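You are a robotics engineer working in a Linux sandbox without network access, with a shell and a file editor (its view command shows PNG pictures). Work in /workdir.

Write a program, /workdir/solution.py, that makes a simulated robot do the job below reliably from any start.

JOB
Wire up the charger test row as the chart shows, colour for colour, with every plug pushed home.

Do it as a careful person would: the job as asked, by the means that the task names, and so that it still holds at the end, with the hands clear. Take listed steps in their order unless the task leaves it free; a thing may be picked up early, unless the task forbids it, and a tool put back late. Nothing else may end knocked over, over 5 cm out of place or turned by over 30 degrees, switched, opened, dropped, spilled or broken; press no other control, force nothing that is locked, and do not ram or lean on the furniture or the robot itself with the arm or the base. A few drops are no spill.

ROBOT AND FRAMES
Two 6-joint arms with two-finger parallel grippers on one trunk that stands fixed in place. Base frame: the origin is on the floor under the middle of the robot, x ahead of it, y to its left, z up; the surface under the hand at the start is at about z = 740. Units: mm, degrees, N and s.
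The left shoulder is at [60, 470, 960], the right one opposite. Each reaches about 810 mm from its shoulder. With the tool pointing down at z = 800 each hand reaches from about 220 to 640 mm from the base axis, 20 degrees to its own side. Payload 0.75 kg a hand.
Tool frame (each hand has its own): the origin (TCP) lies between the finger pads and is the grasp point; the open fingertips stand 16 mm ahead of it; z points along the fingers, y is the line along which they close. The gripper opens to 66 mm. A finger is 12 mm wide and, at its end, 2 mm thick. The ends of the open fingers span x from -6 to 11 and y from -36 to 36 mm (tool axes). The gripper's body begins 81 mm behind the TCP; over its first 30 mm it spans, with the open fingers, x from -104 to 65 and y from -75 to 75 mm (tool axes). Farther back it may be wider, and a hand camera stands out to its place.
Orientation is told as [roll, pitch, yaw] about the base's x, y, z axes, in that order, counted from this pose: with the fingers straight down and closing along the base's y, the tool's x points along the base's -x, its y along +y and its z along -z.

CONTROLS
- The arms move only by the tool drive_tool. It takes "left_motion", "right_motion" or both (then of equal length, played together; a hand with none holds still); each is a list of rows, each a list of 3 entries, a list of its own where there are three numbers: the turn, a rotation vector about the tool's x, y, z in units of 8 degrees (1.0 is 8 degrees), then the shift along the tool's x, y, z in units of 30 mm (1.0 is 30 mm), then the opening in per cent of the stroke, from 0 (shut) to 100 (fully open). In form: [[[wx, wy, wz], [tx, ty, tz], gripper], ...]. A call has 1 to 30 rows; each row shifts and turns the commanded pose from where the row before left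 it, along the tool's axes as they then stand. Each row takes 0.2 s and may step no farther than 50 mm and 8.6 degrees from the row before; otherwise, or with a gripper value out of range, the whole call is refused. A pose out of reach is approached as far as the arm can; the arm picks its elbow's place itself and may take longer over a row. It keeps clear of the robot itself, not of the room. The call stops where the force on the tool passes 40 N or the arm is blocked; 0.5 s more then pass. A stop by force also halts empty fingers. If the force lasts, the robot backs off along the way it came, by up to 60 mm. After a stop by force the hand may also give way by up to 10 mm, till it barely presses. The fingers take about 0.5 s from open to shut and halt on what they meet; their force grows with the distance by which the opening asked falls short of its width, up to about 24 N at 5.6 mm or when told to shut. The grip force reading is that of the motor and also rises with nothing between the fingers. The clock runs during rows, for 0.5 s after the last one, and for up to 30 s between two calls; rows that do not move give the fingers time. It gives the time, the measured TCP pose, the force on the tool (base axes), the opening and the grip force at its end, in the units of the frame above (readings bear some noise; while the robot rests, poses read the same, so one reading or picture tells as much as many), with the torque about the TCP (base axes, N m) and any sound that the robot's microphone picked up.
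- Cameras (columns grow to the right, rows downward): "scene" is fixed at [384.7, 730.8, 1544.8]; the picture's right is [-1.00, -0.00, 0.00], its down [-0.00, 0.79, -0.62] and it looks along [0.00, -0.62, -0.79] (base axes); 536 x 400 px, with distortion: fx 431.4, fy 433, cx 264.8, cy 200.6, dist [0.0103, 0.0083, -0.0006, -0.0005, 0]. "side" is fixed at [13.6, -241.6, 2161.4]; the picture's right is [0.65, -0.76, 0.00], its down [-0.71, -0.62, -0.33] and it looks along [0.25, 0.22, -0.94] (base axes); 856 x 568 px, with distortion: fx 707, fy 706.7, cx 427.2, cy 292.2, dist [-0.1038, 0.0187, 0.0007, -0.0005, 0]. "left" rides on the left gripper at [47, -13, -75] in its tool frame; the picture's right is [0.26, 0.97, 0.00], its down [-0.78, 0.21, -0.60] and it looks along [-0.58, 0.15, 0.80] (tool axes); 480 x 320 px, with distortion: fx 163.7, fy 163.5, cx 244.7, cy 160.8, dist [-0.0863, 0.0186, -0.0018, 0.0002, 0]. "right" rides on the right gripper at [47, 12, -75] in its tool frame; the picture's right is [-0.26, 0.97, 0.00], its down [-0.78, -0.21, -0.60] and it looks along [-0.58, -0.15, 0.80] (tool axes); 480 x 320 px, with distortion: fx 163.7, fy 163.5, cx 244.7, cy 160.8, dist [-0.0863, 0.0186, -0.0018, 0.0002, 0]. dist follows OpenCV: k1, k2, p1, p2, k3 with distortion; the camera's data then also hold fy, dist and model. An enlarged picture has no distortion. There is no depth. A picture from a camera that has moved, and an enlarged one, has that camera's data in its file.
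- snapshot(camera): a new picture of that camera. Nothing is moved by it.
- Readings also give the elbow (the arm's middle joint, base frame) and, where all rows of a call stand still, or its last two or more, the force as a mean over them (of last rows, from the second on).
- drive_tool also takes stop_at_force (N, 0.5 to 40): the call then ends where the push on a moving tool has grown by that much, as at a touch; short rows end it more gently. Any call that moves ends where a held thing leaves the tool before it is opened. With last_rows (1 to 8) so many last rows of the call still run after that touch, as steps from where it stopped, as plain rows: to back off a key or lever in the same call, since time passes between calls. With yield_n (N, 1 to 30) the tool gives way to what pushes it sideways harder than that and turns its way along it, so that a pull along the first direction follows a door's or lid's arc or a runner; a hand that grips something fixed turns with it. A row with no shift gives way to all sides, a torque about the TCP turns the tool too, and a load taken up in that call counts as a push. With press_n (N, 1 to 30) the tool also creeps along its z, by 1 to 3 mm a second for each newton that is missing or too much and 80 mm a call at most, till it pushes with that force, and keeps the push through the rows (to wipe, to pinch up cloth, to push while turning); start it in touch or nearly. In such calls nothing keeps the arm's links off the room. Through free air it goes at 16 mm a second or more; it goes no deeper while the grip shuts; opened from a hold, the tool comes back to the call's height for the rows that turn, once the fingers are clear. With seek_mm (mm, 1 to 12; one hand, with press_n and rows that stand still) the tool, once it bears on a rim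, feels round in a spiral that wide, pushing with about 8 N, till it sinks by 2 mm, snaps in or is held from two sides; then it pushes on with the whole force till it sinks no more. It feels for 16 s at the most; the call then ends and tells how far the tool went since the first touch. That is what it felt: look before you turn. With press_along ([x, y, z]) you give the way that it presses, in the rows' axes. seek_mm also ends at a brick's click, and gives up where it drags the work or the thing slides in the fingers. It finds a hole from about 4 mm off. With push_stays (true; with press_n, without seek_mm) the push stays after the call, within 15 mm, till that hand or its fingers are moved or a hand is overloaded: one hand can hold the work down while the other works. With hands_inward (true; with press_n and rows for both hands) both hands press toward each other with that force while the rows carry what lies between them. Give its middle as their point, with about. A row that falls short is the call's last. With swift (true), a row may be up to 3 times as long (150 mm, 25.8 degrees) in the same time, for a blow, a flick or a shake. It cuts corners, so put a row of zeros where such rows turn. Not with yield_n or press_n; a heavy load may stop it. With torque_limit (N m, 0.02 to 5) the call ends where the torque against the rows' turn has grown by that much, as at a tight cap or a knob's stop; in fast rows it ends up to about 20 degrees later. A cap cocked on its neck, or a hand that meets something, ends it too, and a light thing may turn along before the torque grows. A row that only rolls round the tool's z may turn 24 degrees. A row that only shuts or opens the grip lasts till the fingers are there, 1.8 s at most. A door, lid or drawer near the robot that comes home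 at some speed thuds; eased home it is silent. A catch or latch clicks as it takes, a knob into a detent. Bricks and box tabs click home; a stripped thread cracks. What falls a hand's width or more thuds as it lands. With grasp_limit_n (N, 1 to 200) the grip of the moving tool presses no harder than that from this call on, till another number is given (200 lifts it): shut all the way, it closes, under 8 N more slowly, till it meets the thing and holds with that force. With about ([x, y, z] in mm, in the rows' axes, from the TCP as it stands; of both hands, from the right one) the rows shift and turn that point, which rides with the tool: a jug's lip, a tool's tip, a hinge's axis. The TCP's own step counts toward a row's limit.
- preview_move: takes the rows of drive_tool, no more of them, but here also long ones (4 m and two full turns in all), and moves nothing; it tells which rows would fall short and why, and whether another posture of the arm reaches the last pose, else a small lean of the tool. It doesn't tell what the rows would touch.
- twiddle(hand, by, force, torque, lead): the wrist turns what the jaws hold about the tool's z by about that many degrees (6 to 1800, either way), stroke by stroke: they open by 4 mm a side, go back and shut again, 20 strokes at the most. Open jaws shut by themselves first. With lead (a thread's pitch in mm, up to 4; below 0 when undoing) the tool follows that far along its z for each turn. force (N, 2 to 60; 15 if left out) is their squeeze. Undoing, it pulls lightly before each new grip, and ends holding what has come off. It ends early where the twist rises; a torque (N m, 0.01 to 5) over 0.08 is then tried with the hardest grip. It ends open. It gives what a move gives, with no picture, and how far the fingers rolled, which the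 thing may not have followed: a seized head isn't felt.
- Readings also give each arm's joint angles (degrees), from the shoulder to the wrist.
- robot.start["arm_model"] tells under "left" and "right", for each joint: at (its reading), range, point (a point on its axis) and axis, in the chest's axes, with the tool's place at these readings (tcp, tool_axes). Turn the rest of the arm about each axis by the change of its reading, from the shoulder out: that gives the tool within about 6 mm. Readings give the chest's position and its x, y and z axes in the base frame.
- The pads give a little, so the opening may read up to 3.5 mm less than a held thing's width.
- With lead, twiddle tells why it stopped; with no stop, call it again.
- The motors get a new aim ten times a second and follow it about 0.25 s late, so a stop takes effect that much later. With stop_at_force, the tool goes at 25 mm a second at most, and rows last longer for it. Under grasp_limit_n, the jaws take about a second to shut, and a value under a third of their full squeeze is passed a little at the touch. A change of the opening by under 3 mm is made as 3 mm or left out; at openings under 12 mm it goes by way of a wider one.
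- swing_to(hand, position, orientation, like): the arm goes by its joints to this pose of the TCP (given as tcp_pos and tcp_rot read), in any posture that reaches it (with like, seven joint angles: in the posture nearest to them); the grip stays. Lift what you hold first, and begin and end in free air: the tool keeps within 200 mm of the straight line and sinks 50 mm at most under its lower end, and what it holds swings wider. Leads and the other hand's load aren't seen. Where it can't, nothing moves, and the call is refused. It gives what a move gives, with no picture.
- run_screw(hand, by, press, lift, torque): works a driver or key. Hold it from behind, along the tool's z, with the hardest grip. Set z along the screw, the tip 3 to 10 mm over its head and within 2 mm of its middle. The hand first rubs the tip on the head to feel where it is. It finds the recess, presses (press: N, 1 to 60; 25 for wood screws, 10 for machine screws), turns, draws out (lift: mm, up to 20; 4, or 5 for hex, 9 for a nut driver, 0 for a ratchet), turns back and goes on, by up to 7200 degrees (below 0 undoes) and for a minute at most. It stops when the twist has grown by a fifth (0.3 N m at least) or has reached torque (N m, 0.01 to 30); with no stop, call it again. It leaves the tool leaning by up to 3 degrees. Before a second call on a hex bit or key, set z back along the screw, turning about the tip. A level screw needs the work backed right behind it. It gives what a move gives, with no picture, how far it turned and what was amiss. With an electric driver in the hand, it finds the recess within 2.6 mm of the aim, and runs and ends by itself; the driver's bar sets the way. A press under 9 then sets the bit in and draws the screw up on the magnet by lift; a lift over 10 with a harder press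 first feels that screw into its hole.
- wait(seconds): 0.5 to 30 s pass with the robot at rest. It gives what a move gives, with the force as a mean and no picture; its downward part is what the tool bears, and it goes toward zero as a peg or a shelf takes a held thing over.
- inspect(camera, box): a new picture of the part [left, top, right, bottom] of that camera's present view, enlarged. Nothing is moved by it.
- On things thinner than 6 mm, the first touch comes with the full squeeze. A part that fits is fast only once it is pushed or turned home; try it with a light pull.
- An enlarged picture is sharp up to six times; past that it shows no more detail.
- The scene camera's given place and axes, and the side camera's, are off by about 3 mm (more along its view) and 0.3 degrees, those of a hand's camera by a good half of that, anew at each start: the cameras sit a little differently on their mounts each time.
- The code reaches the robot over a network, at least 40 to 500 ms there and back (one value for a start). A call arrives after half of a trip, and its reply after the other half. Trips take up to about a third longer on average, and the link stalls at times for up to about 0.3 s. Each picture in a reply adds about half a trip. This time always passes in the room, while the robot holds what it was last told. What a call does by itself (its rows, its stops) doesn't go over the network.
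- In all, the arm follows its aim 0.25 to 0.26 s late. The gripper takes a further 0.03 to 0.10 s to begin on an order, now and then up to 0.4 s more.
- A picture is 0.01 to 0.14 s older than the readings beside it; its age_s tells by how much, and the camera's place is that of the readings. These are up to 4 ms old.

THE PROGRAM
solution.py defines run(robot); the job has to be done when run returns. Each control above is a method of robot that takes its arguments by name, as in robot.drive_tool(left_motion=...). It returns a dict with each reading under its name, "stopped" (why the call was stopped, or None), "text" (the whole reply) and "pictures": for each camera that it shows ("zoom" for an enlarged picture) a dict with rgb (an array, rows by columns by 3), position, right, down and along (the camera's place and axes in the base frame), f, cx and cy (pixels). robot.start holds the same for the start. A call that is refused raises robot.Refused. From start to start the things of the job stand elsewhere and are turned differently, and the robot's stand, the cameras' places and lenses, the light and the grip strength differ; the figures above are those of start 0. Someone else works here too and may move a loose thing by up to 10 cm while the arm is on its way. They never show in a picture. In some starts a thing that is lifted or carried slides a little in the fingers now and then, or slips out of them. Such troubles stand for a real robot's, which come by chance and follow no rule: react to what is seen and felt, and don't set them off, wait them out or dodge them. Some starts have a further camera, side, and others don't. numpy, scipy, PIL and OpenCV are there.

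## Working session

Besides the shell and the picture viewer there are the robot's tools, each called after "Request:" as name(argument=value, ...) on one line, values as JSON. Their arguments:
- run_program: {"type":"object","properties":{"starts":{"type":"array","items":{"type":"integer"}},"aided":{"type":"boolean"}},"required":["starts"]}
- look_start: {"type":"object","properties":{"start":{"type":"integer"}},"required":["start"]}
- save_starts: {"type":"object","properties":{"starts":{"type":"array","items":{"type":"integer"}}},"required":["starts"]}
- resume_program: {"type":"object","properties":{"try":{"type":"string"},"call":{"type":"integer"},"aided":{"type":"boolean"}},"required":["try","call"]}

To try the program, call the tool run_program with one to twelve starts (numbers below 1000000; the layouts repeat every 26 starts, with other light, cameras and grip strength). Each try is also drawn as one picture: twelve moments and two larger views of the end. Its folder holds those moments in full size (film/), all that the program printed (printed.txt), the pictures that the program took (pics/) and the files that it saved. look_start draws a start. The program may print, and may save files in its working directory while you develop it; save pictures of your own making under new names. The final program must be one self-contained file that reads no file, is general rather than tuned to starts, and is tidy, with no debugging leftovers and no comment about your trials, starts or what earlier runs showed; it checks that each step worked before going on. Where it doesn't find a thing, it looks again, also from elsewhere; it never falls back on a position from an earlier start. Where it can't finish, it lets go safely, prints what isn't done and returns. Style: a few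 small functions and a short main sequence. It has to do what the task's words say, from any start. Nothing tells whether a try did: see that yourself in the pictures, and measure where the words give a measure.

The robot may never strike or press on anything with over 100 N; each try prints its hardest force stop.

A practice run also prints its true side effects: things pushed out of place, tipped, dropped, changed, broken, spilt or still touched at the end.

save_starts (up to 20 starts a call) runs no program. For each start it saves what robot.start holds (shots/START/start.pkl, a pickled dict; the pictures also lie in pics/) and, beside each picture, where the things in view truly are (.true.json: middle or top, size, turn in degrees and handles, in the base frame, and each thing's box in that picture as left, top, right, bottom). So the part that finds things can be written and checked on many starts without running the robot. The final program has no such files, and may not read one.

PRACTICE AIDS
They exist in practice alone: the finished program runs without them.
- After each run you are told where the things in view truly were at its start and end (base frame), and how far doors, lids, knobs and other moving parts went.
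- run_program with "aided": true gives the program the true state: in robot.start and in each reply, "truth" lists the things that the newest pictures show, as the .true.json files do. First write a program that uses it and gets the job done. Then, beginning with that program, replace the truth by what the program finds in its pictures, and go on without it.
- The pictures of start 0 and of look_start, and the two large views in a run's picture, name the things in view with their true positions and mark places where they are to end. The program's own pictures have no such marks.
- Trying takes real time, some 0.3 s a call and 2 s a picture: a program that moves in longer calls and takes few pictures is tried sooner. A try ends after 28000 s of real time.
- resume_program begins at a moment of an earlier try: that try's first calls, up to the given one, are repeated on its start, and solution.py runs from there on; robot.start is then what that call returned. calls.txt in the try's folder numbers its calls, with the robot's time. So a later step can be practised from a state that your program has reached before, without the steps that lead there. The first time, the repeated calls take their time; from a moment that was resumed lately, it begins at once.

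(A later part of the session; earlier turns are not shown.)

```bash
cd /workdir && cat src/arm.py; sed -n 1,380p src/job.py
```

```text
# ---------------------------------------------------------------- the robot

class Calibration:
    """A Kalman filter over the row's place and, for each arm, its joint offsets and camera mount."""

    def __init__(self):
        self.restart(pose(), 0)

    def restart(self, row, doubt):
        arm = np.r_[0.6, 0.6, 0.8, 2.0, 1.5, 2.0, [1.7] * 3, np.radians([0.2] * 3)]
        self.x = np.r_[row[:3, 3], heading(row), np.zeros(24)]
        self.P = np.diag(np.r_[doubt, doubt, 2, doubt / 10, arm, arm] ** 2)

    @staticmethod
    def split(x, side):
        own = x[4:16] if side == 'left' else x[16:]
        return pose(x[:3], euler(0, 0, x[3])), own[:6], own[6:]

    def camera(self, arm, view, x):
        row, offsets, mount = self.split(x, arm.side)
        error = arm.chain.forward(arm.joints + offsets) @ inverse(arm.chain.forward(arm.joints))
        return inverse(row) @ moved(error @ view.told, mount)

    def update(self, arm, view, span=0.0):
        """Fit the row in a view of this arm's camera, and learn from the fit if it is sound."""
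        guess = view.pose
        A = np.transpose([between(guess, self.camera(arm, view, self.x + 0.001 * e)) / 0.001 for e in np.eye(28)])
        S = A @ self.P @ A.T + spread(0.5, 0.15)
        reach = max(3.0, view.f / 60)
        fit = fit_edges(view, row_outline, guess, S, np.r_[reach, np.geomspace(reach, 2, 5)], 0.6,
                        start=swing_search(view, guess, span) if span else None)
        step = between(guess, fit.pose)
        weight = np.linalg.inv(S)
        if fit.found < 20 or fit.share < 0.4 or step @ weight @ step > 30:
            return None
        gain = self.P @ A.T @ weight
        self.x = self.x + gain @ step
        self.P = self.P - gain @ (S - fit.covariance) @ gain.T + 1e-4 * np.diag(np.diag(self.P))
        view.pose = fit.pose
        return fit

    def centre(self, arm, point):
        """Learn that a point given in the camera's axes lies midway between the fingers."""
        def aside(x):
            return apply(moved(arm.mount, self.split(x, arm.side)[2]), point)[1]

        A = np.array([(aside(self.x + 0.001 * e) - aside(self.x)) / 0.001 for e in np.eye(28)])
        gain = self.P @ A / (A @ self.P @ A + 0.4)
        self.x, self.P = self.x - gain * aside(self.x), self.P - np.outer(gain, A @ self.P)


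class Setback(Exception):
    """A step that did not work. The hand lets go and the step is planned anew."""


class Arm:
    """One arm with its camera. Poses are true ones in the row's frame unless they are called read."""
    PLAY = np.array([0.15, 0.85, 0.5, 0.25, 0.25, 0.2])       # half the friction dead band of each joint
    STIFFNESS = np.array([3.4, 3.8, 5.0, 2.0, 2.0, 2.0])      # N m a degree
    SAFE = 112.0                                              # a height of the TCP that clears everything

    def __init__(self, robot, side, calibration):
        self.robot, self.side, self.calibration = robot, side, calibration
        self.chain = Chain(robot.start, side)
        self.sounds = ''
        self.note(robot.start)
        self.aim, self.grip = self.read, 66.0
        self.lens = robot.start['pictures'][side]
        view = View(self.lens)
        self.gains = view.gains
        self.mount = inverse(self.chain.forward(self.chain.start)) @ view.told

    def note(self, reply):
        self.reply = reply
        self.read = pose(reply[self.side + '_tcp_pos'], euler(*reply[self.side + '_tcp_rot']) @ FINGERS_DOWN)
        self.joints = np.array(reply[self.side + '_joint angles'])[Chain.JOINTS]
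        self.opening = reply[self.side + '_opening']
        self.force = np.array(reply[self.side + '_ft_force'])
        self.listen(reply)

    def listen(self, reply):
        self.sounds += reply.get('heard') or ''
        if reply.get('heard'): log('  HEARD', reply['heard'], self.side, reply.get('time'))  #D

    @property
    def errors(self):
        return self.calibration.split(self.calibration.x, self.side)

    @property
    def tool(self):
        row, offsets, _ = self.errors
        error = self.chain.forward(self.joints + offsets) @ inverse(self.chain.forward(self.joints))
        return inverse(row) @ error @ self.read

    @property
    def camera(self):
        """The camera's pose in the tool's frame."""
        return moved(self.mount, self.errors[2])

    def solve(self, T):
        """The joint readings for a pose, or None where it is beyond the arm or near a singularity."""
        row, offsets, _ = self.errors
        q = self.chain.solve(row @ T)
        return q - offsets if q is not None and self.chain.allows(q - offsets) else None

    def strain(self, T):
        """0 for an easy posture, more toward the limits."""
        q = self.solve(T)
        if q is None:
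            return np.inf
        limits = np.maximum(0, np.maximum(self.chain.limits[:, 0] - q, q - self.chain.limits[:, 1]) + 14).sum() / 8
        return limits + max(0, 55 - q[2], q[2] - 135) / 14 + max(0, 25 - q[4]) / 8

    def winds(self, A, B):
        """Whether the hand would go the long way round between two poses, winding up a cord that it holds."""
        start, end = self.solve(A), self.solve(B)
        return start is not None and end is not None and abs(self.chain.swing(start, end)) > 0.95 * np.pi

    def drive(self, reads, pace=45.0, **options):
        """Play read poses in rows of at most pace mm. Raises a Setback if something stops the hand."""
        rows, aims = [], [self.aim]
        for T in reads:
            start, whole = aims[-1], between(aims[-1], T)
            count = int(max(np.linalg.norm(whole[:3]) / pace, np.degrees(np.linalg.norm(whole[3:])) / 8.4)) + 1
            aims += [moved(start, whole * (i + 1) / count) for i in range(count)]
        for a, b in zip(aims, aims[1:]):
            step = between(a, b)
            rows.append([(np.degrees(step[3:]) / 8).tolist(), (step[:3] / 30).tolist(), self.grip / 0.66])
        for i in range(0, len(rows), 30):
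            self.note(self.robot.drive_tool(**{self.side + '_motion': rows[i:i + 30]}, **options))
            if self.reply['stopped']:
                self.aim = self.read
                log('STOP', self.side, self.reply['stopped'], self.tool[:3, 3])  #D
                raise Setback(self.reply['stopped'])
            if 'reach' in self.reply['text']: log('SHORT', [l[l.index('reach') - 80:][:200] for l in self.reply['text'].split('\n') if 'reach' in l])  #D
        self.aim = aims[-1]
        rec_drive(self)  #D
        if np.linalg.norm(self.force) > 36.5:
            self.ease()

    def ease(self):
        """Back off a little from the force limit, at which the robot drops its aim without a word."""
        self.drive([moved(self.aim, 0.12 * between(self.aim, self.read))])
        log('  EASED', self.force)  #D
        if np.linalg.norm(self.force) < 17:
            self.aim = self.read

    def relax(self):
        self.drive([self.read], pace=10)

    def move(self, *postures, pace=40.0):
        """Go through joint angles on straight lines, as far as the arm's reach allows that."""
        qs = [self.chain.solve(self.aim)]
        for q in postures:
            qs += self.chain.line(qs[-1], q, pace)
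        self.drive([self.chain.forward(q) for q in qs[1:] + qs[-1:]])
        for _ in range(3):      # far out, the arm rises slowly
            if distance(self.read[:3, 3], self.aim[:3, 3]) > 20:
                log('  lagging', self.aim[:3, 3] - self.read[:3, 3])  #D
                self.drive([self.aim] * 4)
        read = self.chain.solve(self.read)
        self.aim = self.chain.forward(read + np.clip(qs[-1] - read, -1.3 * self.PLAY, 1.3 * self.PLAY))
        if distance(self.read[:3, 3], self.chain.forward(qs[-1])[:3, 3]) > 30:
            raise Setback('the hand is held back')

    def shifted(self, q, shift):
        """The posture that shifts the tool from another: without a turn where the arm can do that."""
        shift = self.errors[0][:3, :3] @ shift
        straight = self.chain.solve(pose(shift) @ self.chain.forward(q))
        sound = straight is not None and self.chain.allows(straight) and abs(straight - q).max() < 45
        return straight if sound else self.chain.shifted(q, shift)

    def shift(self, *shifts, pace=15.0):
        """Go through shifts that all count from where the tool is."""
        self.move(*(self.shifted(self.chain.solve(self.read), shift) for shift in shifts), pace=pace)

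    def posture(self, T):
        q = self.solve(T)
        if q is None:
            raise Setback('out of reach')
        return q

    def above(self, q):
        return self.shifted(q, max(0, self.SAFE + BENCH_HEIGHT - self.chain.forward(q)[2, 3]) * Z)

    def travel(self, q, pace=40.0):
        """Go to a posture, over the top unless it is close by."""
        goal = self.chain.forward(q)
        if distance(self.read[:2, 3], goal[:2, 3]) < 25 and np.linalg.norm(between(self.read, goal)[3:]) < 0.5:
            self.move(q, pace=pace / 2)
        else:
            self.move(self.above(self.chain.solve(self.read)), self.above(q), q, pace=pace)

    def park(self):
        beside = pose([330, 440 if self.side == 'left' else -440, BENCH_HEIGHT + 240], FINGERS_DOWN)
        self.travel(self.posture(inverse(self.errors[0]) @ beside))

    def set_grip(self, opening, force=200):
        self.grip = float(opening)
        self.drive([self.aim] * 4, grasp_limit_n=force)

    def close(self):
        """Shut the fingers with the strain taken off the hand, and go on if their jolt stops the call."""
        self.relax()
        try:
            self.set_grip(0)
        except Setback:
            self.set_grip(0)

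    def look(self, point=None, zoom=1.0, balance=False):
        """A picture, enlarged around a point of the row's frame, with the fingers masked."""
        size = np.array(self.lens['rgb'].shape[1::-1])
        middle = size / 2
        if point is not None:
            local = apply(inverse(self.tool @ self.camera), point)
            ray = local[:2] / max(local[2], 1)
            k1, k2 = self.lens['dist'][:2]
            r2 = min(ray @ ray, 4)
            middle = self.lens['f'] * ray * (1 + k1 * r2 + k2 * r2 ** 2) + [self.lens['cx'], self.lens['cy']]
        half = size / zoom / 2
        middle = np.clip(middle, half, size - half)
        box = [int(round(v)) for v in np.r_[middle - half, middle + half]]
        reply = self.robot.inspect(camera=self.side, box=box)
        self.listen(reply)
        view = View(reply['pictures']['zoom'], self.gains, balance)
        self.gains = view.gains
        view.pose = self.calibration.camera(self, view, self.calibration.x)
        for part in fingers(self.opening):
            view.hide(apply(inverse(self.camera), part), view.f / 160)
        return view


class Glide:
    """Fine moves of a point of the tool. The wrist rests, while each of the three big joints
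    is aimed past its friction, whose share is learnt from step to step."""

    def __init__(self, arm, point, goal, offset):
        """Start with the point at an offset from where the goal pose has it."""
        self.arm, self.point = arm, point
        self.lead, self.way = np.zeros(3), np.zeros(3)
        self.target, self.joints = apply(goal, point), arm.posture(goal)
        arm.travel(arm.chain.shifted(self.joints, arm.errors[0][:3, :3] @ offset, point), pace=30)

    @property
    def error(self):
        return apply(self.arm.tool, self.point) - self.target

    @property
    def slopes(self):
        return self.arm.errors[0][:3, :3].T @ self.arm.chain.slopes(self.arm.joints, self.point)

    @property
    def push(self):
        """How far the aim leads the point beyond what friction needs, in mm."""
        return self.slopes[:, :3] @ self.lead

    def reading(self):
        return (self.arm.chain.solve(self.arm.read)[:3] + self.arm.joints[:3]) / 2

    def aim_at(self, goal, pace, bend=0.0):
        aim = np.r_[goal + self.lead + self.way * Arm.PLAY[:3], self.joints[3:]] + bend
        self.arm.drive([self.arm.chain.forward(aim)], pace)

    def step(self, shift, gain=0.4):
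        wanted = np.linalg.solve(self.slopes[:, :3], shift)
        self.way = np.where(abs(wanted) > 0.03, np.sign(wanted), self.way)
        goal = self.reading() + wanted
        self.aim_at(goal, max(1.5, np.linalg.norm(shift) / 2))
        self.lead = np.clip(self.lead + gain * (goal - self.reading()), -4, 4)

    def press(self, force, resting=None):
        """Bend every joint so far that the point, which must bear on something, pushes with a force in N.
        A resting joint leaves part of its load to its friction, which keeps the force reading low."""
        self.way = np.sign(np.linalg.solve(self.slopes[:, :3], force)) * np.where(np.arange(3) == resting, -0.4, 1)
        self.aim_at(self.reading(), 10, np.degrees(force @ self.slopes) / 1000 / Arm.STIFFNESS)
        log('    p', force, self.error, self.arm.force, self.arm.opening)  #D


# ---------------------------------------------------------------- planning

MOST_TRIES = 26                                         # for one socket
WEDGE = 6.0                                             # an opening that neither pinches nor gathers cords
PINCH = 16.0                                            # the opening with which the fingers come down around a cord
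Job = namedtuple('Job', 'colour socket plug hoist')     # hoist: None, or how the lead is lifted clear and laid anew
Hoist = namedtuple('Hoist', 'arm spot')                 # spot is where the held plug is at the end of that
Way = namedtuple('Way', 'cost kind arm tilt held')      # held is the pose of what is taken in the tool's frame
NO_WAY = Way(np.inf, None, None, None, None)


def cheapest(ways):
    return min([NO_WAY, *ways], key=first)


def jaws(colour, held=np.eye(4)):
    """The opening with which the fingers come down around a plug's body, or its neck if it is to be held there."""
    return PINCH if apply(inverse(held), 12 * Z)[0] < NECK + 4 else 2 * half_size(colour)[1] + 11


@lru_cache(None)
def hold(tilt, roll=0, along=-1, depth=4.8, yaw=0):
    """A plug's pose in the tool's frame: the hand leans back by tilt and aside by roll,
    and its fingertips reach depth below the plug's axis."""
    axes = euler(roll, 0, 0) @ euler(0, -tilt, yaw) @ FINGERS_DOWN
    lowest = (corners((-6.2, -12, 16.3), (6.2, 12, 16.3)) @ axes.T)[:, 2].min()
    return inverse(pose(along * X - axes[:, 2] * (lowest + depth) / axes[2, 2], axes))


def is_in_socket(plug):
    return plug[2, 3] > 22 and plug[0, 3] > -TIP - 3


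def unrolled(plug):
    return rolled(plug, -roll_of(plug))


def twist(held, period=180):
    """How far the pads are rolled about a held plug's axis from lying flat on its sides."""
    return wrapped(np.degrees(np.arctan2(held[1, 2], held[1, 1])), period)


def tilt_of(held):
    return np.degrees(np.arctan2(held[2, 0], -held[0, 0]))


def upright(held, colour):
    """Of the poses in which a held plug looks the same, the one with its top toward the hand."""
< truncated lines 329-409 >
...t."""
    opening, plumb = 2 * half_size(colour)[1] + 4, -twist(held)
    rolls = [0] if colour in USB else plumb + np.array([0, -12, 12, -24, 24])
    efforts = [cell.effort(arm, seated(socket, roll) @ inverse(held), opening, margin=0.5) for roll in rolls]
    return min((effort + abs(roll - plumb) / 30, roll) for effort, roll in zip(efforts, rolls))


def insertions(cell, colour, socket):
    """The hands and holds with which a socket can be served, if not far worse than the best."""
    ways = []
    for arm, tilt in product(cell.arms, (20, 25, 30, 35, 39)):
        cost = best_roll(cell, arm, hold(tilt), colour, socket)[0] + 1.5 * cell.tries[socket, arm]
        ways.append(Way(cost + abs(tilt - 31) / 25, 'insert', arm, tilt, hold(tilt)))
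    return [way for way in ways if way.cost < cheapest(ways).cost + 1.2]


def direct_way(cell, job, ways):
    """The easiest of these ways for a plug as it lies. A rolled one is taken high up, with the hand rolled too."""
    roll, options = roll_of(job.plug), []
    leans = {0, int(np.clip(roll / 2, -24, 24)) * (abs(roll) > 8)}
    shallow = abs(roll) > 8 or cell.bench.clutter(job.colour, job.plug) > 0.02
    for way, lean in product(ways, leans):
        held = hold(way.tilt, lean, depth=2.5 + abs(lean) / 5) if shallow else way.held
        T = unrolled(job.plug) @ inverse(held)
        effort = cell.effort(way.arm, T, jaws(job.colour))
        winds = effort < 2.5 and not job.hoist and way.arm.winds(T, seated(job.socket) @ inverse(way.held))
        if effort < 2.5 and abs(roll - lean) < 27 and not winds:
            options.append(way._replace(cost=way.cost + 0.5 * effort + abs(roll - lean) / 20, held=held))
    return cheapest(options)


def staging_way(cell, colour, plug, arms):
    """The easiest grasp of any kind. Among other leads the fingertips stay above their cords."""
    along = min((-1, -7, 6), key=lambda along: cell.bench.clutter(colour, plug, along) + abs(along + 1) / 150)
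    depth = 2.0 if cell.bench.clutter(colour, plug, along) > 0.02 else 4.8
    ways, best = [], (roll_of(plug) if abs(roll_of(plug)) < 52 else wrapped(roll_of(plug), 90)) / 2
    for arm, tilt, roll, yaw in product(arms, (5, 20, 35), (0, -12, 12, -22, 22), (0, 180)):
        held = hold(tilt, roll, along, max(depth, min(5.5, abs(roll) / 4)), yaw)
        cost = cell.effort(arm, unrolled(plug) @ inverse(held), jaws(colour))
        ways.append(Way(cost + abs(roll - best) / 15 + yaw / 120 + abs(tilt - 20) / 60, 'stage', arm, tilt, held))
    return cheapest(ways)


def turning_way(cell, job):
    """The easiest grasp at the round neck of a plug on its side, with the hand rolled so that it can lay it flat."""
    ways, side = [], (-1) ** cell.tries[job.socket]
    for arm, tilt, roll, yaw in product(cell.arms, (0, 10, 20), (-32, -24, 24, 32), (0, 180)):
        held = hold(-tilt if yaw else tilt, roll, NECK, 3 + abs(roll) / 5 + tilt / 10, yaw)
        left = abs(wrapped(roll_of(job.plug) - roll, 180))
        cost = cell.effort(arm, unrolled(job.plug) @ inverse(held), PINCH) if left < 80 else np.inf
        ways.append(Way(cost + left / 15 + abs(tilt - 10) / 30 + (roll * side < 0), 'turn', arm, tilt, held))
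    return cheapest(way for way in ways if way.cost < 9)


def plan(cell, job):
    """How to take a plug: straight for its socket if that can be done, else to lay it somewhere better."""
    clear = cell.bench.clutter(job.colour, job.plug) < 0.04 + 0.025 * cell.tries[job.socket]
    way, arms = NO_WAY, [job.hoist.arm] if job.hoist else cell.arms
    if clear and cell.fumbles[job.socket] % 4 < 2:
        way = direct_way(cell, job, [way for way in insertions(cell, job.colour, job.socket) if way.arm in arms])
    if job.colour in USB and abs(roll_of(job.plug)) > 50 and cell.fumbles[job.socket] % 4 < 2:
        way = turning_way(cell, job)
    return way if way.kind else staging_way(cell, job.colour, job.plug, arms)


def may_tug(cell, job):
    return not is_in_socket(job.plug) and cell.tugs[job.socket] < 2 + cell.tries[job.socket] // 4


def is_buried(cell, job):
    """Whether a plug lies under another lead, or has proved too hard to take where it is."""
    patience = 0 if cell.bench.neighbours(job.colour, job.plug) else 2
    return cell.bench.cover(job.colour, job.plug) > 0.07 or cell.fumbles[job.socket] > patience


def tugging_way(cell, colour, point, known):
    """A way to pinch a lead's cord near a point, where no other lies, and the piece of cord that it is for.
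    The piece must also lie on a known track: one that shows in the same place from two sides is not in the air."""
    bench, pieces = cell.bench, []
    shunned = [(end, 110) for end in set(CHART[colour]) & cell.wired] + [(T[:3, 3], 35) for T in bench.plugs(colour)]
    foreign, track = bench.foreign(colour), cv2.dilate(np.uint8(known), np.ones((3, 3)))
    lattices = [np.outer(size, np.linspace(-1, 1, 19)) for size in ((9, 11), (22, 18))]
    for piece in bench.cord_pieces(colour):
        near, far = (bench.share(foreign, piece, *lattice) for lattice in lattices)
        if near < 0.02 and all(distance(piece[:3, 3], place) > radius for place, radius in shunned):
            strayed = 1 - bench.share(track, piece, np.linspace(-10, 10, 11), [0])
            tried = sum(distance(piece[:3, 3], place) < 25 for place in cell.visited[colour])
            pieces.append((distance(piece[:3, 3], point) / 40 + 8 * far + 3 * strayed + 1.5 * tried, piece))
    best = NO_WAY, None
    for cost, piece in sorted(pieces, key=first):
        if cost > best[0].cost:
            break
        for arm, tilt, roll, yaw in product(cell.arms, (2, 12), (0, -14, 14), (0, 180)):
            held = hold(tilt, roll, 0, CORD, yaw)
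            total = cost + cell.effort(arm, piece @ inverse(held), PINCH) + abs(roll) / 10 + tilt / 30
            if total < best[0].cost:
                best = Way(total, 'tug', arm, tilt, held), piece
    return best


def trailed(start, goals, end):
    """Where a plug comes to lie (x, y, yaw) when its cord is drawn straight from a start to each of these goals."""
    trail, ends = distance(start[:2], end[:2]), np.tile(end[:2], (len(goals), 1))
    for pinch in np.linspace(start[:2], goals[:, :2], 12):
        ahead = unit(ends - pinch)
        ends = pinch + ahead * np.minimum(trail, np.linalg.norm(ends - pinch, axis=1, keepdims=True))
    return np.c_[ends, np.degrees(np.arctan2(ahead[:, 1], ahead[:, 0]))]


def tug_shift(cell, job, way, piece, end):
    """The level shift of a pinched piece of cord that best draws the lead's end to an open place."""
    start, colour = piece[:3, 3], job.colour
    shifts = np.array([size * euler(0, 0, angle) @ X for size, angle in product(range(40, 161, 20), range(0, 360, 15))])
    goals = start + shifts
    places = trailed(start, goals, end)
    drawn = apart(places, end)
    swing = wrapped(places[:, 2] - np.degrees(np.arctan2(*(end - start)[1::-1])))
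    path = np.linspace(np.r_[start[:2], 0], np.c_[goals[:, :2], places[:, 2]], 10)
    crossed = np.mean([crowding(cell, colour, step) for step in path], axis=0)
    costs = (25 * crowding(cell, colour, places) + (8 * crossed + 0.3) * np.linalg.norm(shifts, axis=1) / 60
             + np.maximum(0, 45 - drawn) / 8 + np.maximum(0, abs(places[:, 0] + 160) - 50) / 20 + (swing / 70) ** 2
             + abs(places[:, 1] - job.socket[1]) / 400)
    allowed = (abs(goals[:, 0] + 170) < 100) & (cell.slack(colour, goals) > distance(start, end) + 20)
    best = np.inf, np.zeros(3)
    for cost, shift in sorted(zip(costs[allowed], shifts[allowed]), key=first):
        if cost < best[0]:
            effort = cell.effort(way.arm, pose(shift + 10 * Z) @ piece @ inverse(way.held), PINCH)
            best = min(best, (cost + effort / 2, shift), key=first)
    return best[1]


def crowding(cell, colour, places):
    """How much of the room that a plug and the fingers need at these places is taken by other leads."""
    return cell.bench.shares(cell.bench.foreign(colour), places, np.linspace(-24, 28, 14), np.linspace(-30, 30, 16))


def staging_spots(cell, job):
    """Costs and poses of places within the lead's reach where a plug might be laid, the cheapest first.
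    A cord keeps a sharp bend, so the plug should point away from where its cord comes from."""
    colour, socket, plug, _ = job
    places = np.array(list(product(range(-240, -90, 20), range(-440, 441, 20), range(-90, 91, 30))), float)
    places = places[cell.slack(colour, places) > 60]
    shift, trail = (places[:, :2] - apply(plug, -back * X)[:2] for back in (0, 120))
    shift, swing = np.linalg.norm(shift, axis=1), wrapped(places[:, 2] - heading(plug))
    bend = swing - wrapped(np.degrees(np.arctan2(trail[:, 1], trail[:, 0])) - heading(plug))
    tried = sum(np.exp(-(apart(places, place) / 40) ** 2) for place in cell.visited[colour])
    idle = (shift < 35) & (abs(swing) < 25) & (job.hoist is None)
    costs = (25 * crowding(cell, colour, places) + shift / 200 + (bend / 90) ** 2 + 2 * idle + 0.4 * tried
             + apart(places, socket) / 300 + abs(places[:, 2]) / 200)
    return [(costs[i], lying(*places[i])) for i in np.argsort(costs)[:1500]]


def release_pose(spot, held, colour, lean):
    """The tool's pose that lays a held plug on a spot with the hand rolled by lean."""
    T = rolled(spot, lean - twist(held)) @ inverse(held)
    points = hand_points(jaws(colour, held))
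    heights = apply(T, points)[:, 2] - 8 * (points[:, 2] < -10)
    return raised(T, 2.5 - min(heights.min(), underside(T @ held, colour) + 1))


def unhandy(cell, job, spot, ways):
    """A cost for the chance that a plug laid on a spot can't go straight to its socket by one of these ways."""
    jobs = (job._replace(plug=spot @ pose(axes=euler(0, 0, off)), hoist=None) for off in (0, -20, 20))
    return 0.9 * sum(direct_way(cell, turned, ways).cost >= cheapest(ways).cost + 1.2 for turned in jobs)


def staging_pose(cell, job, arm, held):
    """The tool's pose that lays a held plug flat where it can go straight to its socket, or the next best thing."""
    colour, lean, ways = job.colour, twist(held), insertions(cell, job.colour, job.socket)
    start = release_pose(lying(*job.plug[:2, 3], heading(job.plug)), held, colour, 0)
    least, best = np.inf, start
    for cost, spot in staging_spots(cell, job):
        for most, extra in ((45, 0), (20, min(abs(lean) - 20, 25) / 10))[:1 + (abs(lean) > 20)]:
            if cost + extra < least:
                T = release_pose(spot, held, colour, np.clip(lean, -most, most))
                if cell.effort(arm, T, jaws(colour, held), margin=6) < 2 and not arm.winds(start, T):
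                    least, best = min((least, best), (cost + extra + unhandy(cell, job, spot, ways), T), key=first)
    return best


def aloft(arm, held, point, yaw, pitch, turns=(0, -20, 20)):
    """Cost and pose of the tool that holds a plug at a point most easily, about in a direction and tipped up."""
    grip, options = inverse(rolled(held, -twist(held))), []
    for aside, extra in product(turns, (0, -20, 20, 35)):
        T = pose(point, euler(0, -max(0, pitch + extra), yaw + aside)) @ grip
        options.append((arm.strain(T) + abs(aside) / 40 + abs(extra) / 40, T))
        if options[0][0] < 0.5:
            break
    return min(options, key=first)


def peeling(arm, held, colour, end):
    """Costs and tool poses along the arc on which a held plug peels its lead off the bench, toward the other end."""
    plug, length, turns = arm.tool @ held, lead_length(colour), (0, -30, 30, -60, 60, -90, 90, -135, 135)
    feet = np.linspace(end, plug[:3, 3], 11)[1:] * [1, 1, 0]
    tops = [aloft(arm, held, foot + (length + 35) * Z, heading(plug), 40, turns) for foot in feet]
    best = np.argmin([cost + i / 2 for i, (cost, _) in enumerate(tops)])
    out, yaw = plug[:3, 3] * [1, 1, 0] - feet[best], heading(tops[best][1] @ held)
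    return [aloft(arm, held, feet[best] + np.cos(angle) * out + np.sin(angle) * (length - 45) * Z,
                  heading(plug) + wrapped(yaw - heading(plug)) * angle / 2, 40 * np.sin(angle), turns)
            for angle in np.radians((25, 55))] + [tops[best]]


def paying_out(arm, held, colour, spot):
    """Costs and tool poses along the arc on which a hanging lead is laid straight behind a spot for its held plug."""
    radius = lead_length(colour) - 35
    yield aloft(arm, held, apply(spot, [-radius, 0, radius + 70]), heading(spot), 40)
    for angle in (*np.radians((85, 60, 38)), np.arcsin(100 / radius)):
        point = apply(spot, radius * np.array([np.cos(angle) - 1, 0, np.sin(angle)]))
        yield aloft(arm, held, point, heading(spot), 40 * np.sin(angle))


def laying_sites(cell, job, direct):
    """Costs and poses of both plugs for the lines on which a hanging lead might be laid, the cheapest first."""
    colour, socket, _, _ = job
    length, (other,) = lead_length(colour) - 5, set(CHART[colour]) - {socket}
    ends = np.array(list(product(range(-270, -50, 15), range(-540, 541, 20), range(40, 141, 10))), float)
    ends[:, 2] *= np.sign(other[1] - socket[1])
    angles = np.radians(ends[:, 2])
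    spots = ends - np.c_[length * np.cos(angles), length * np.sin(angles), np.full(len(ends), 180)]
    inside = np.all([(abs(p[:, 0] + 162) < 110) & (abs(p[:, 1]) < 550)
                     & (apply(cell.row, p * [1, 1, 0])[:, 0] > STAND[1][0] + 45) for p in (ends, spots)], axis=0)
    ends, spots = ends[inside], spots[inside]
    drag = np.maximum(0, apart(ends, socket - 70 * X) - (length - 55))
    costs = (25 * crowding(cell, colour, ends) + (0 if direct else 10) * crowding(cell, colour, spots) + drag / 40
             + apart(ends, other) / 300 + (apart(spots, socket) / 200) ** 2)
    return [(costs[i], lying(*spots[i]), lying(*ends[i])) for i in np.argsort(costs)[:1500]]


def best_laying(cell, job, way):
    """Cost and spot of the held plug for the best line to lay a hanging lead on, with its other plug at hand."""
    other = job._replace(socket=(set(CHART[job.colour]) - {job.socket}).pop())
    ways, best, tried = insertions(cell, job.colour, other.socket), (np.inf, None), 0
    for cost, spot, end in laying_sites(cell, job, way.kind == 'insert'):
        if cost > best[0] or tried == 30:
            break
        arc = paying_out(way.arm, way.held, job.colour, spot)
        if all(effort < 2 for effort, _ in arc):
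            best, tried = min(best, (cost + unhandy(cell, other, end, ways), spot), key=first), tried + 1
    return best


def hoisting_job(cell, jobs):
    """The best job that lifts a lead clear by one of these plugs and takes it toward either socket, or None."""
    colour, options = jobs[0].colour, []
    for (_, _, plug, _), arm, socket in product(jobs, cell.arms, CHART[colour]):
        job = Job(colour, socket, plug, Hoist(arm, None))
        way = plan(cell, job)
        if way.kind:
            tried = sum(distance(plug[:3, 3], place) < 25 for place in cell.visited[colour])
```

```bash
cd /workdir && sed -n 380,720p src/job.py
```

```text
            tried = sum(distance(plug[:3, 3], place) < 25 for place in cell.visited[colour])
            options.append((way.cost + 2.5 * (way.kind != 'insert') + 1.5 * tried + cell.tries[socket] / 2
                            + 10 * cell.bench.clutter(colour, plug) + 20 * cell.bench.cover(colour, plug), job, way))
    best = np.inf, None
    for cost, job, way in sorted(options, key=first):
        if cost < best[0]:
            more, spot = best_laying(cell, job, way)
            log('   hoist?', job.socket[1], job.plug[:2, 3], way.arm.side, way.kind, round(cost, 1), round(more, 1), spot is not None and pp(spot))  #D
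            best = min(best, (cost + more, job._replace(hoist=Hoist(way.arm, spot))), key=first)
    return best[1]


def loose_ends(cell, colour):
    """A job for each loose plug of a lead on the map, else one without a plug for each open socket."""
    sockets = cell.open_sockets(colour)
    plugs = cell.bench.plugs(colour)[:len(sockets)] if sockets else []
    middle = np.mean([plug[1, 3] for plug in plugs]) if len(plugs) > 1 else None
    lefts = [plug[1, 0] > 0 if middle is None else plug[1, 3] > middle for plug in plugs]
    jobs = [Job(colour, sockets[0 if is_left else -1], plug, None) for plug, is_left in zip(plugs, lefts)]
    jobs = jobs or [Job(colour, socket, None, None) for socket in sockets]
    return [job for job in jobs if cell.tries[job.socket] < MOST_TRIES]


def pull(job):
    """How far a plug's way to its socket draws its lead along. Below 0 it folds the cord back."""
    return (job.socket[1] - job.plug[1, 3]) * (1 if job.socket == CHART[job.colour][0] else -1)


def covered(cell, colour):
    """How much of the loose leads lies where a lead's loop will."""
    (left, right), bench, front = np.array(CHART[colour])[:, 1], cell.bench, -200 if colour in LONG else -150

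    def inside(points):
        return (points[..., 0] > front) & (right - 30 < points[..., 1]) & (points[..., 1] < left + 30)

    loose = [other for other in LEADS if other != colour and cell.open_sockets(other)]
    return sum((0.4 if other in LONG else 1) * (min(1, (bench.traced(other) & inside(bench.POINTS)).sum() / 60)
               + sum(inside(plug[:3, 3]) for plug in bench.plugs(other))) for other in loose)


def next_lead(cell):
    """The lead to go on with: a begun one, else the one that will cover least of the others. The long ones go last."""
    def cost(colour):
        sockets = cell.open_sockets(colour)
        return (8 * len(sockets) - 3 * (colour == cell.lead) + 4 * (colour in LONG) + covered(cell, colour)
                + 1.5 * max(0, sum(cell.tries[socket] for socket in sockets) - 4) + 2 * (not cell.bench.plugs(colour)))

    return min((colour for colour in LEADS if loose_ends(cell, colour)), key=cost, default=None)


def needs_hoist(cell, job):
    """Whether a loose lead may lie under another, or its other plug would be dragged over the bench."""
    colour, plugs = job.colour, cell.bench.plugs(job.colour)[:2]
    drags = max(distance(plug[:3, 3], job.socket - 70 * X) for plug in plugs) > lead_length(colour) + 20
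    under = colour not in LONG or any(cell.bench.touches(colour, other) for other in LEADS if other not in LONG)
    return len(cell.open_sockets(colour)) == 2 and (drags or under and not cell.on_top)


def next_job(cell, colour):
    """The end of a lead to go on with, and how."""
    def cost(job):
        by_stand = (cell.row @ job.plug)[0, 3] < STAND[1][0] + 40
        return (10 * cell.bench.clutter(colour, job.plug) - job.plug[0, 3] / 60 + 1.5 * by_stand
                + 1.5 * max(0, cell.tries[job.socket] - 3) - max(0, pull(job)) / 60)

    jobs = loose_ends(cell, colour)
    if jobs[0].plug is None:
        return jobs[0]
    job = min(jobs, key=cost)
    hoisting = hoisting_job(cell, jobs) if needs_hoist(cell, job) else None
    return hoisting or job


# ---------------------------------------------------------------- looking

def row_guesses(robot):
    """Score and pose in the base frame of the row as each camera shows it, those that most agree on first."""
    found = []
    for camera, picture in robot.start['pictures'].items():
        if camera == 'side': continue  #D
        box = [0, 0, *picture['rgb'].shape[1::-1]]
        found.append(find_row(View(robot.inspect(camera=camera, box=box)['pictures']['zoom'])))
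        log('row', camera, found[-1][0], pp(found[-1][1]))  #D

    def backing(guess):
        return guess[0] ** 2 + sum(score ** 2 for score, row in found if distance(row[:3, 3], guess[1][:3, 3]) < 60)

    return sorted(found, key=backing, reverse=True)


def calibrate(cell):
    """Show each hand's camera the row from several sides. False if one of them doesn't find it."""
    for arm, side in zip(cell.arms, (1, -1)):
        sound = 0
        for x, y, tilt, yaw in ((-110, 280, 5, 0), (-110, 170, 30, -20), (-120, 330, 25, -60), (-130, 220, 20, 50),
                                (-150, 250, 15, 20), (-140, 360, 10, -30), (-160, 140, 25, 0)):
            q = arm.solve(pose([x, side * y, 125], euler(0, -tilt, side * yaw) @ FINGERS_DOWN))
            if sound < 4 and q is not None:
                cell.use(arm).travel(q)
                view = arm.look(balance=True)
                fit = cell.calibration.update(arm, view, span=(7, 3, 2, 2)[sound])
                sound += fit is not None
                log('cal', arm.side, fit and (fit.found, round(fit.share, 2)), arm.errors[1], pp(cell.row))  #D
        if sound < 2:
            return False
    return True


def get_bearings(cell, robot):
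    """Find the row and the errors of both arms, and begin the map of the bench. False if the row isn't found."""
    for _ in range(2):
        for score, row in row_guesses(robot):
            stand_back(cell)
            cell.calibration.restart(row, 9 if score > 0.7 else 25)
            if attempt(cell, calibrate):
                cell.bench = Bench(cell.row)
                return True
        stand_back(cell)
    return False


def overlook(cell, point, zoom, height=290):
    """Look at a point from above, with the hand that gets there more easily, and note what lies there."""
    views = []
    for arm, tilt, aside in product(cell.arms, (5, -10, 20, -25), (0, 0.3, -0.2)):
        sight = np.array([-np.tan(np.radians(tilt + 7)), aside if arm.side == 'left' else -aside, 1])
        camera, axes = point + height * sight, euler(0, -tilt, 0) @ FINGERS_DOWN
        T = pose(camera - axes @ arm.camera[:3, 3], axes)
        blocked = hidden(point[None] - 12 * X, unit(sight)[None], cell.row, BOXES)[0] or camera[0] > -10
        cost = arm.strain(T) + 5 * blocked + 3 * abs(aside) + abs(tilt - 5) / 30 + 0.5 * (arm is not cell.active)
        views.append((cost, arm, T))
    _, arm, T = min(views, key=first)
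    cell.bench.stale[cell.bench.within(point, 30)] = False
    cell.use(arm).grip = 66.0
    arm.travel(arm.posture(T))
    view = arm.look(point, zoom, balance=True)
    cell.calibration.update(arm, view)
    cell.note(view)
    rec_view(arm, view, ('survey', point)); log('  look', point, arm.side); show(view, 'survey', row=True)  #D
    return view


def survey(cell, colour=None):
    """Look over the bench: all of it, or until a plug of this colour turns up."""
    while not (colour and cell.bench.plugs(colour)):
        point = cell.bench.stalest(colour)
        if point is None:
            break
        attempt(cell, overlook, point, 1.7)


def fresh_job(cell):
    """The next job, chosen on a map that is up to date: all over for a new lead, along the cord for a begun one."""
    if cell.hanging:
        return cell.hanging.pop()
    while True:
        colour = next_lead(cell)
        if colour is None:
            return None
        point = cell.bench.stalest() if len(cell.open_sockets(colour)) == 2 else None
        point = cell.bench.stalest(colour, reach=12) if point is None else point
        if point is None:
            cell.lead, cell.on_top = colour, cell.on_top and colour == cell.lead
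            return next_job(cell, colour)
        attempt(cell, overlook, point, 1.7)


def sight_plug(view, colour, guesses, reach, least=10):
    """A loose plug's pose as its outline in a view gives it, or None if the fit has not the least merit asked."""
    guesses = [(inverse(view.pose) @ plug, handicap) for plug, handicap in guesses]
    fit = fit_plug(view, colour, guesses, spread([reach, reach, 2], np.array([2.2, 1.8, 2.2]) * reach), reach)
    seen = view.pose @ fit.pose
    log('  sight', colour, pp(seen), fit.found, round(fit.share, 2), 'merit', round(fit.merit, 1), 'under', round(underside(seen, colour), 1))  #D
    show(view, 'sight_' + colour, plug=(colour, fit.pose))  #D
    if fit.merit < least or fit.share < 0.45 + least / 100:
        return None
    sight = view.pose[:3, 3] - seen[:3, 3]
    seen = pose(sight / sight[2] * max(0, -underside(seen, colour))) @ seen
    return rolled(unrolled(seen), wrapped(roll_of(seen), period(colour)))


def look_closely(cell, way, target):
    """A picture of a place from where the hand will come down on it."""
    arm = cell.use(way.arm)
    arm.grip = WEDGE
    arm.travel(arm.shifted(arm.posture(target @ inverse(way.held)), 75 * Z))
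    view = arm.look(target[:3, 3], 2.2, balance=True)
    cell.note(view)
    rec_view(arm, view, ('close', target))  #D
    return view


def examine(cell, job):
    """Look again at a plug that is on the map. Gives its pose, taken as level, or None if there is none."""
    colour, plug, way = job.colour, job.plug, plan(cell, job)
    view = look_closely(cell, way, plug) if way.kind else overlook(cell, plug[:3, 3], 3.0)
    eye = view.pose[:3, 3]
    near = [other for other in cell.bench.plugs(colour) if distance(other[:3, 3], plug[:3, 3]) < 25]
    plug = near[0] if near else plug
    reverse = [(T @ pose(axes=euler(0, 0, 180)), handicap + 1) for T, handicap in resting_poses(plug, colour, eye)]
    seen = sight_plug(view, colour, [*resting_poses(plug, colour, eye), *reverse[::5]], 4)
    if seen is None:
        cell.bench.mistaken += [(colour, other[:3, 3]) for other in near[:1]]
        return None
    return pose(seen[:3, 3], euler(roll_of(seen), 0, heading(seen)))


def sight_held(arm, colour, held, slack):
    """A picture of the plug in the fingers, and its pose there: None if it is not as it should be."""
    view = arm.look((arm.tool @ held)[:3, 3] + 8 * X, 4)
    rec_view(arm, view, ('held', colour, held, slack))  #D
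    guesses = []
    for T, pitch in product(pinched(held, colour, arm.opening)[:2], (0, -9, 9, -18, 18)):
        guess = pose(T[:3, 3], euler(0, pitch, 0) @ T[:3, :3])
        guesses.append((inverse(arm.camera) @ guess, abs(pitch) / 8 + misfit(guess, colour, arm.opening)))
    fit = fit_plug(view, colour, guesses, spread([slack, 1.5, slack], [2 * slack, 2 * slack, 1]), slack)
    log('  held', colour, pp(arm.camera @ fit.pose), fit.found, round(fit.share, 2), 'merit', round(fit.merit, 1), 'open', arm.opening, 'moved', between(held, arm.camera @ fit.pose) * [1, 1, 1, 57, 57, 57])  #D
    view.plug = (colour, fit.pose)  #D
    return view, arm.camera @ fit.pose if fit.found >= 8 and fit.share > 0.45 else None


def sight_seated(view, colour, socket):
    """The pose of the plug in a socket, or None if there is none."""
    rolls = (0,) if colour in USB else (0, -30, 30)
    guesses = [(inverse(view.pose) @ pose(-out * X) @ seated(socket, roll), 0) for out, roll in product((0, 5), rolls)]
    fit = fit_plug(view, colour, guesses, spread([3, 2, 0.8], [8, 2, 4]), 3, ['grey'] * (colour == 'black'))
    log('CHECK', colour, socket, fit.found, round(fit.share, 2), (view.pose @ fit.pose)[:3, 3] - seated(socket)[:3, 3], rpyof(view.pose @ fit.pose))  #D
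    return view.pose @ fit.pose if fit.found > 15 and fit.share > 0.45 else None


def is_home(cell, socket, plug):
    return plug is not None and plug[0, 3] > -BODY - (1.2 if cell.reseats[socket] < 2 else 2.0)


def check_plug(cell, view, colour, socket):
    """See that a plug is home, with a closer look if in doubt, and else take it off the list of those that are."""
    if is_home(cell, socket, sight_seated(view, colour, socket)):
        return
    plug = sight_seated(overlook(cell, socket - 14 * X, 4, height=170), colour, socket)
    if not is_home(cell, socket, plug):
        log('LOST', colour, socket, plug is not None and round(plug[0, 3] + BODY, 1))  #D
        cell.wired.remove(socket)
        cell.bench.disturb(colour, np.array(socket))
        if plug is not None and cell.tries[socket] < MOST_TRIES:
            cell.hanging.append(Job(colour, socket, rolled(unrolled(plug), wrapped(roll_of(plug), 90)), None))


def check_row(cell):
    """Look at every plug that was pushed in, box by box."""
    for middle in sorted((*STATIONS, SUPPLY, METER), reverse=cell.active.side == 'left'):
        ends = [(colour, end) for colour in LEADS for end in CHART[colour]
                if end in cell.wired and abs(end[1] - middle) < 70]
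        if ends:
            view = overlook(cell, np.mean([end for _, end in ends], axis=0) - 22 * X, 2.2, height=200)
            rec_view(cell.active, view, ('check', ends))  #D
            for colour, socket in ends:
                check_plug(cell, view, colour, socket)
    return True


# ---------------------------------------------------------------- handling

def lower(glide, give=1.2):
    """Bring a gliding hand down onto its target or onto what is in the way. Gives how far above the target it ends."""
    free = None
    for _ in range(10):
        error = glide.error
        if error[2] < give and np.hypot(*error[:2]) < 2.5:
            break
        glide.step(-error * [1, 1, min(1, max(3, 0.55 * error[2]) / max(error[2], 1e-6))], gain=0.5)
        log('    l', glide.error, glide.push, glide.arm.force)  #D
        if free is None or glide.error[2] < error[2] - 1.5:
            free = glide.lead, glide.push[2], glide.arm.force[2]
        elif glide.push[2] < free[1] - 3.5 or glide.arm.force[2] > free[2] + 10 or np.linalg.norm(glide.arm.force) > 27:
            glide.lead = free[0]
            glide.step(np.zeros(3))
            break
    log('  lowered', glide.error, glide.push)  #D
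    return glide.error[2]


def dive(way, plug, opening):
    """Go to just over a plug with the jaws nearly shut, so that they part the cords that hang there, and open them."""
    way.arm.grip = WEDGE
    Glide(way.arm, 10 * Z, plug @ inverse(way.held), 24 * rolled(plug, twist(way.held))[:3, 2])
    way.arm.set_grip(opening)


def lift(arm, held, colour, neighbours=()):
    """Lift a gripped plug. Gives its pose in the tool's frame, and whether that is sure.
    If one of its neighbours comes up with it, it is put back."""
    start = arm.tool
    arm.shift(25 * Z, 50 * Z - 20 * (start @ held)[:3, 0])
    if arm.opening < 7:
        raise Setback('the fingers are empty')
    view, seen = sight_held(arm, colour, held, 2.5)
    show(view, 'lifted_' + colour, plug=view.plug)  #D
    sighted = inverse(arm.camera) @ (held if seen is None else seen)
    if any(rides_on(view, sighted, colour, other) for other in neighbours):
        lower(Glide(arm, held[:3, 3], start, 14 * Z), give=2)
        raise Setback('another lead has come up with the plug')
    if seen is None or misfit(seen, colour, arm.opening) > 1.8:
        return pinched(held, colour, arm.opening)[0], False
    arm.calibration.centre(arm, sighted[:3, 3])
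    return upright(arm.camera @ sighted, colour), True


def grasp(cell, way, colour, plug):
    """Come down around a plug, as a last look shows it, and grip it. Gives the glide and the hold."""
    arm, opening = cell.use(way.arm), jaws(colour, way.held)
    dive(way, unrolled(plug), opening)
    view = arm.look(plug[:3, 3], 3.5)
    seen = sight_plug(view, colour, [(plug, -2), *resting_poses(plug, colour, view.pose[:3, 3])], 3, least=3)
    if seen is None or abs(wrapped(roll_of(seen) - roll_of(plug), period(colour))) > 30:
        raise Setback('the plug is not as it was')
    pitch = -np.degrees(np.arcsin(seen[2, 0]))
    goals = [pose(seen[:3, 3], euler(0, share * pitch, heading(seen))) @ inverse(way.held) for share in (1, 0.5, 0)]
    goal = next((T for T in goals if cell.effort(arm, T, opening, margin=2) < 3.5), goals[-1])
    glide = Glide(arm, 10 * Z, goal, 15 * Z)
    if lower(glide) > 6:
        raise Setback('something is under the fingers')
    arm.close()
    return glide, inverse(arm.tool) @ seen


def pick(cell, job, way):
    """Take a plug up from the bench or out of a socket. Gives its pose in the fingers, and whether that is sure."""
    colour, socket, plug, _ = job
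    neighbours = cell.bench.neighbours(colour, plug) if may_tug(cell, job) else ()
    cell.fumbles[socket] += 1
    cell.visited[colour].append(plug[:3, 3])
    _, held = grasp(cell, way, colour, plug)
    cell.bench.disturb(colour, plug[:3, 3])
    if is_in_socket(plug):
        way.arm.shift(-22 * X, pace=5)
    held, sure = lift(way.arm, held, colour, neighbours)
    cell.fumbles[socket] = 0
    return held, sure


def is_askew(held, wanted):
```

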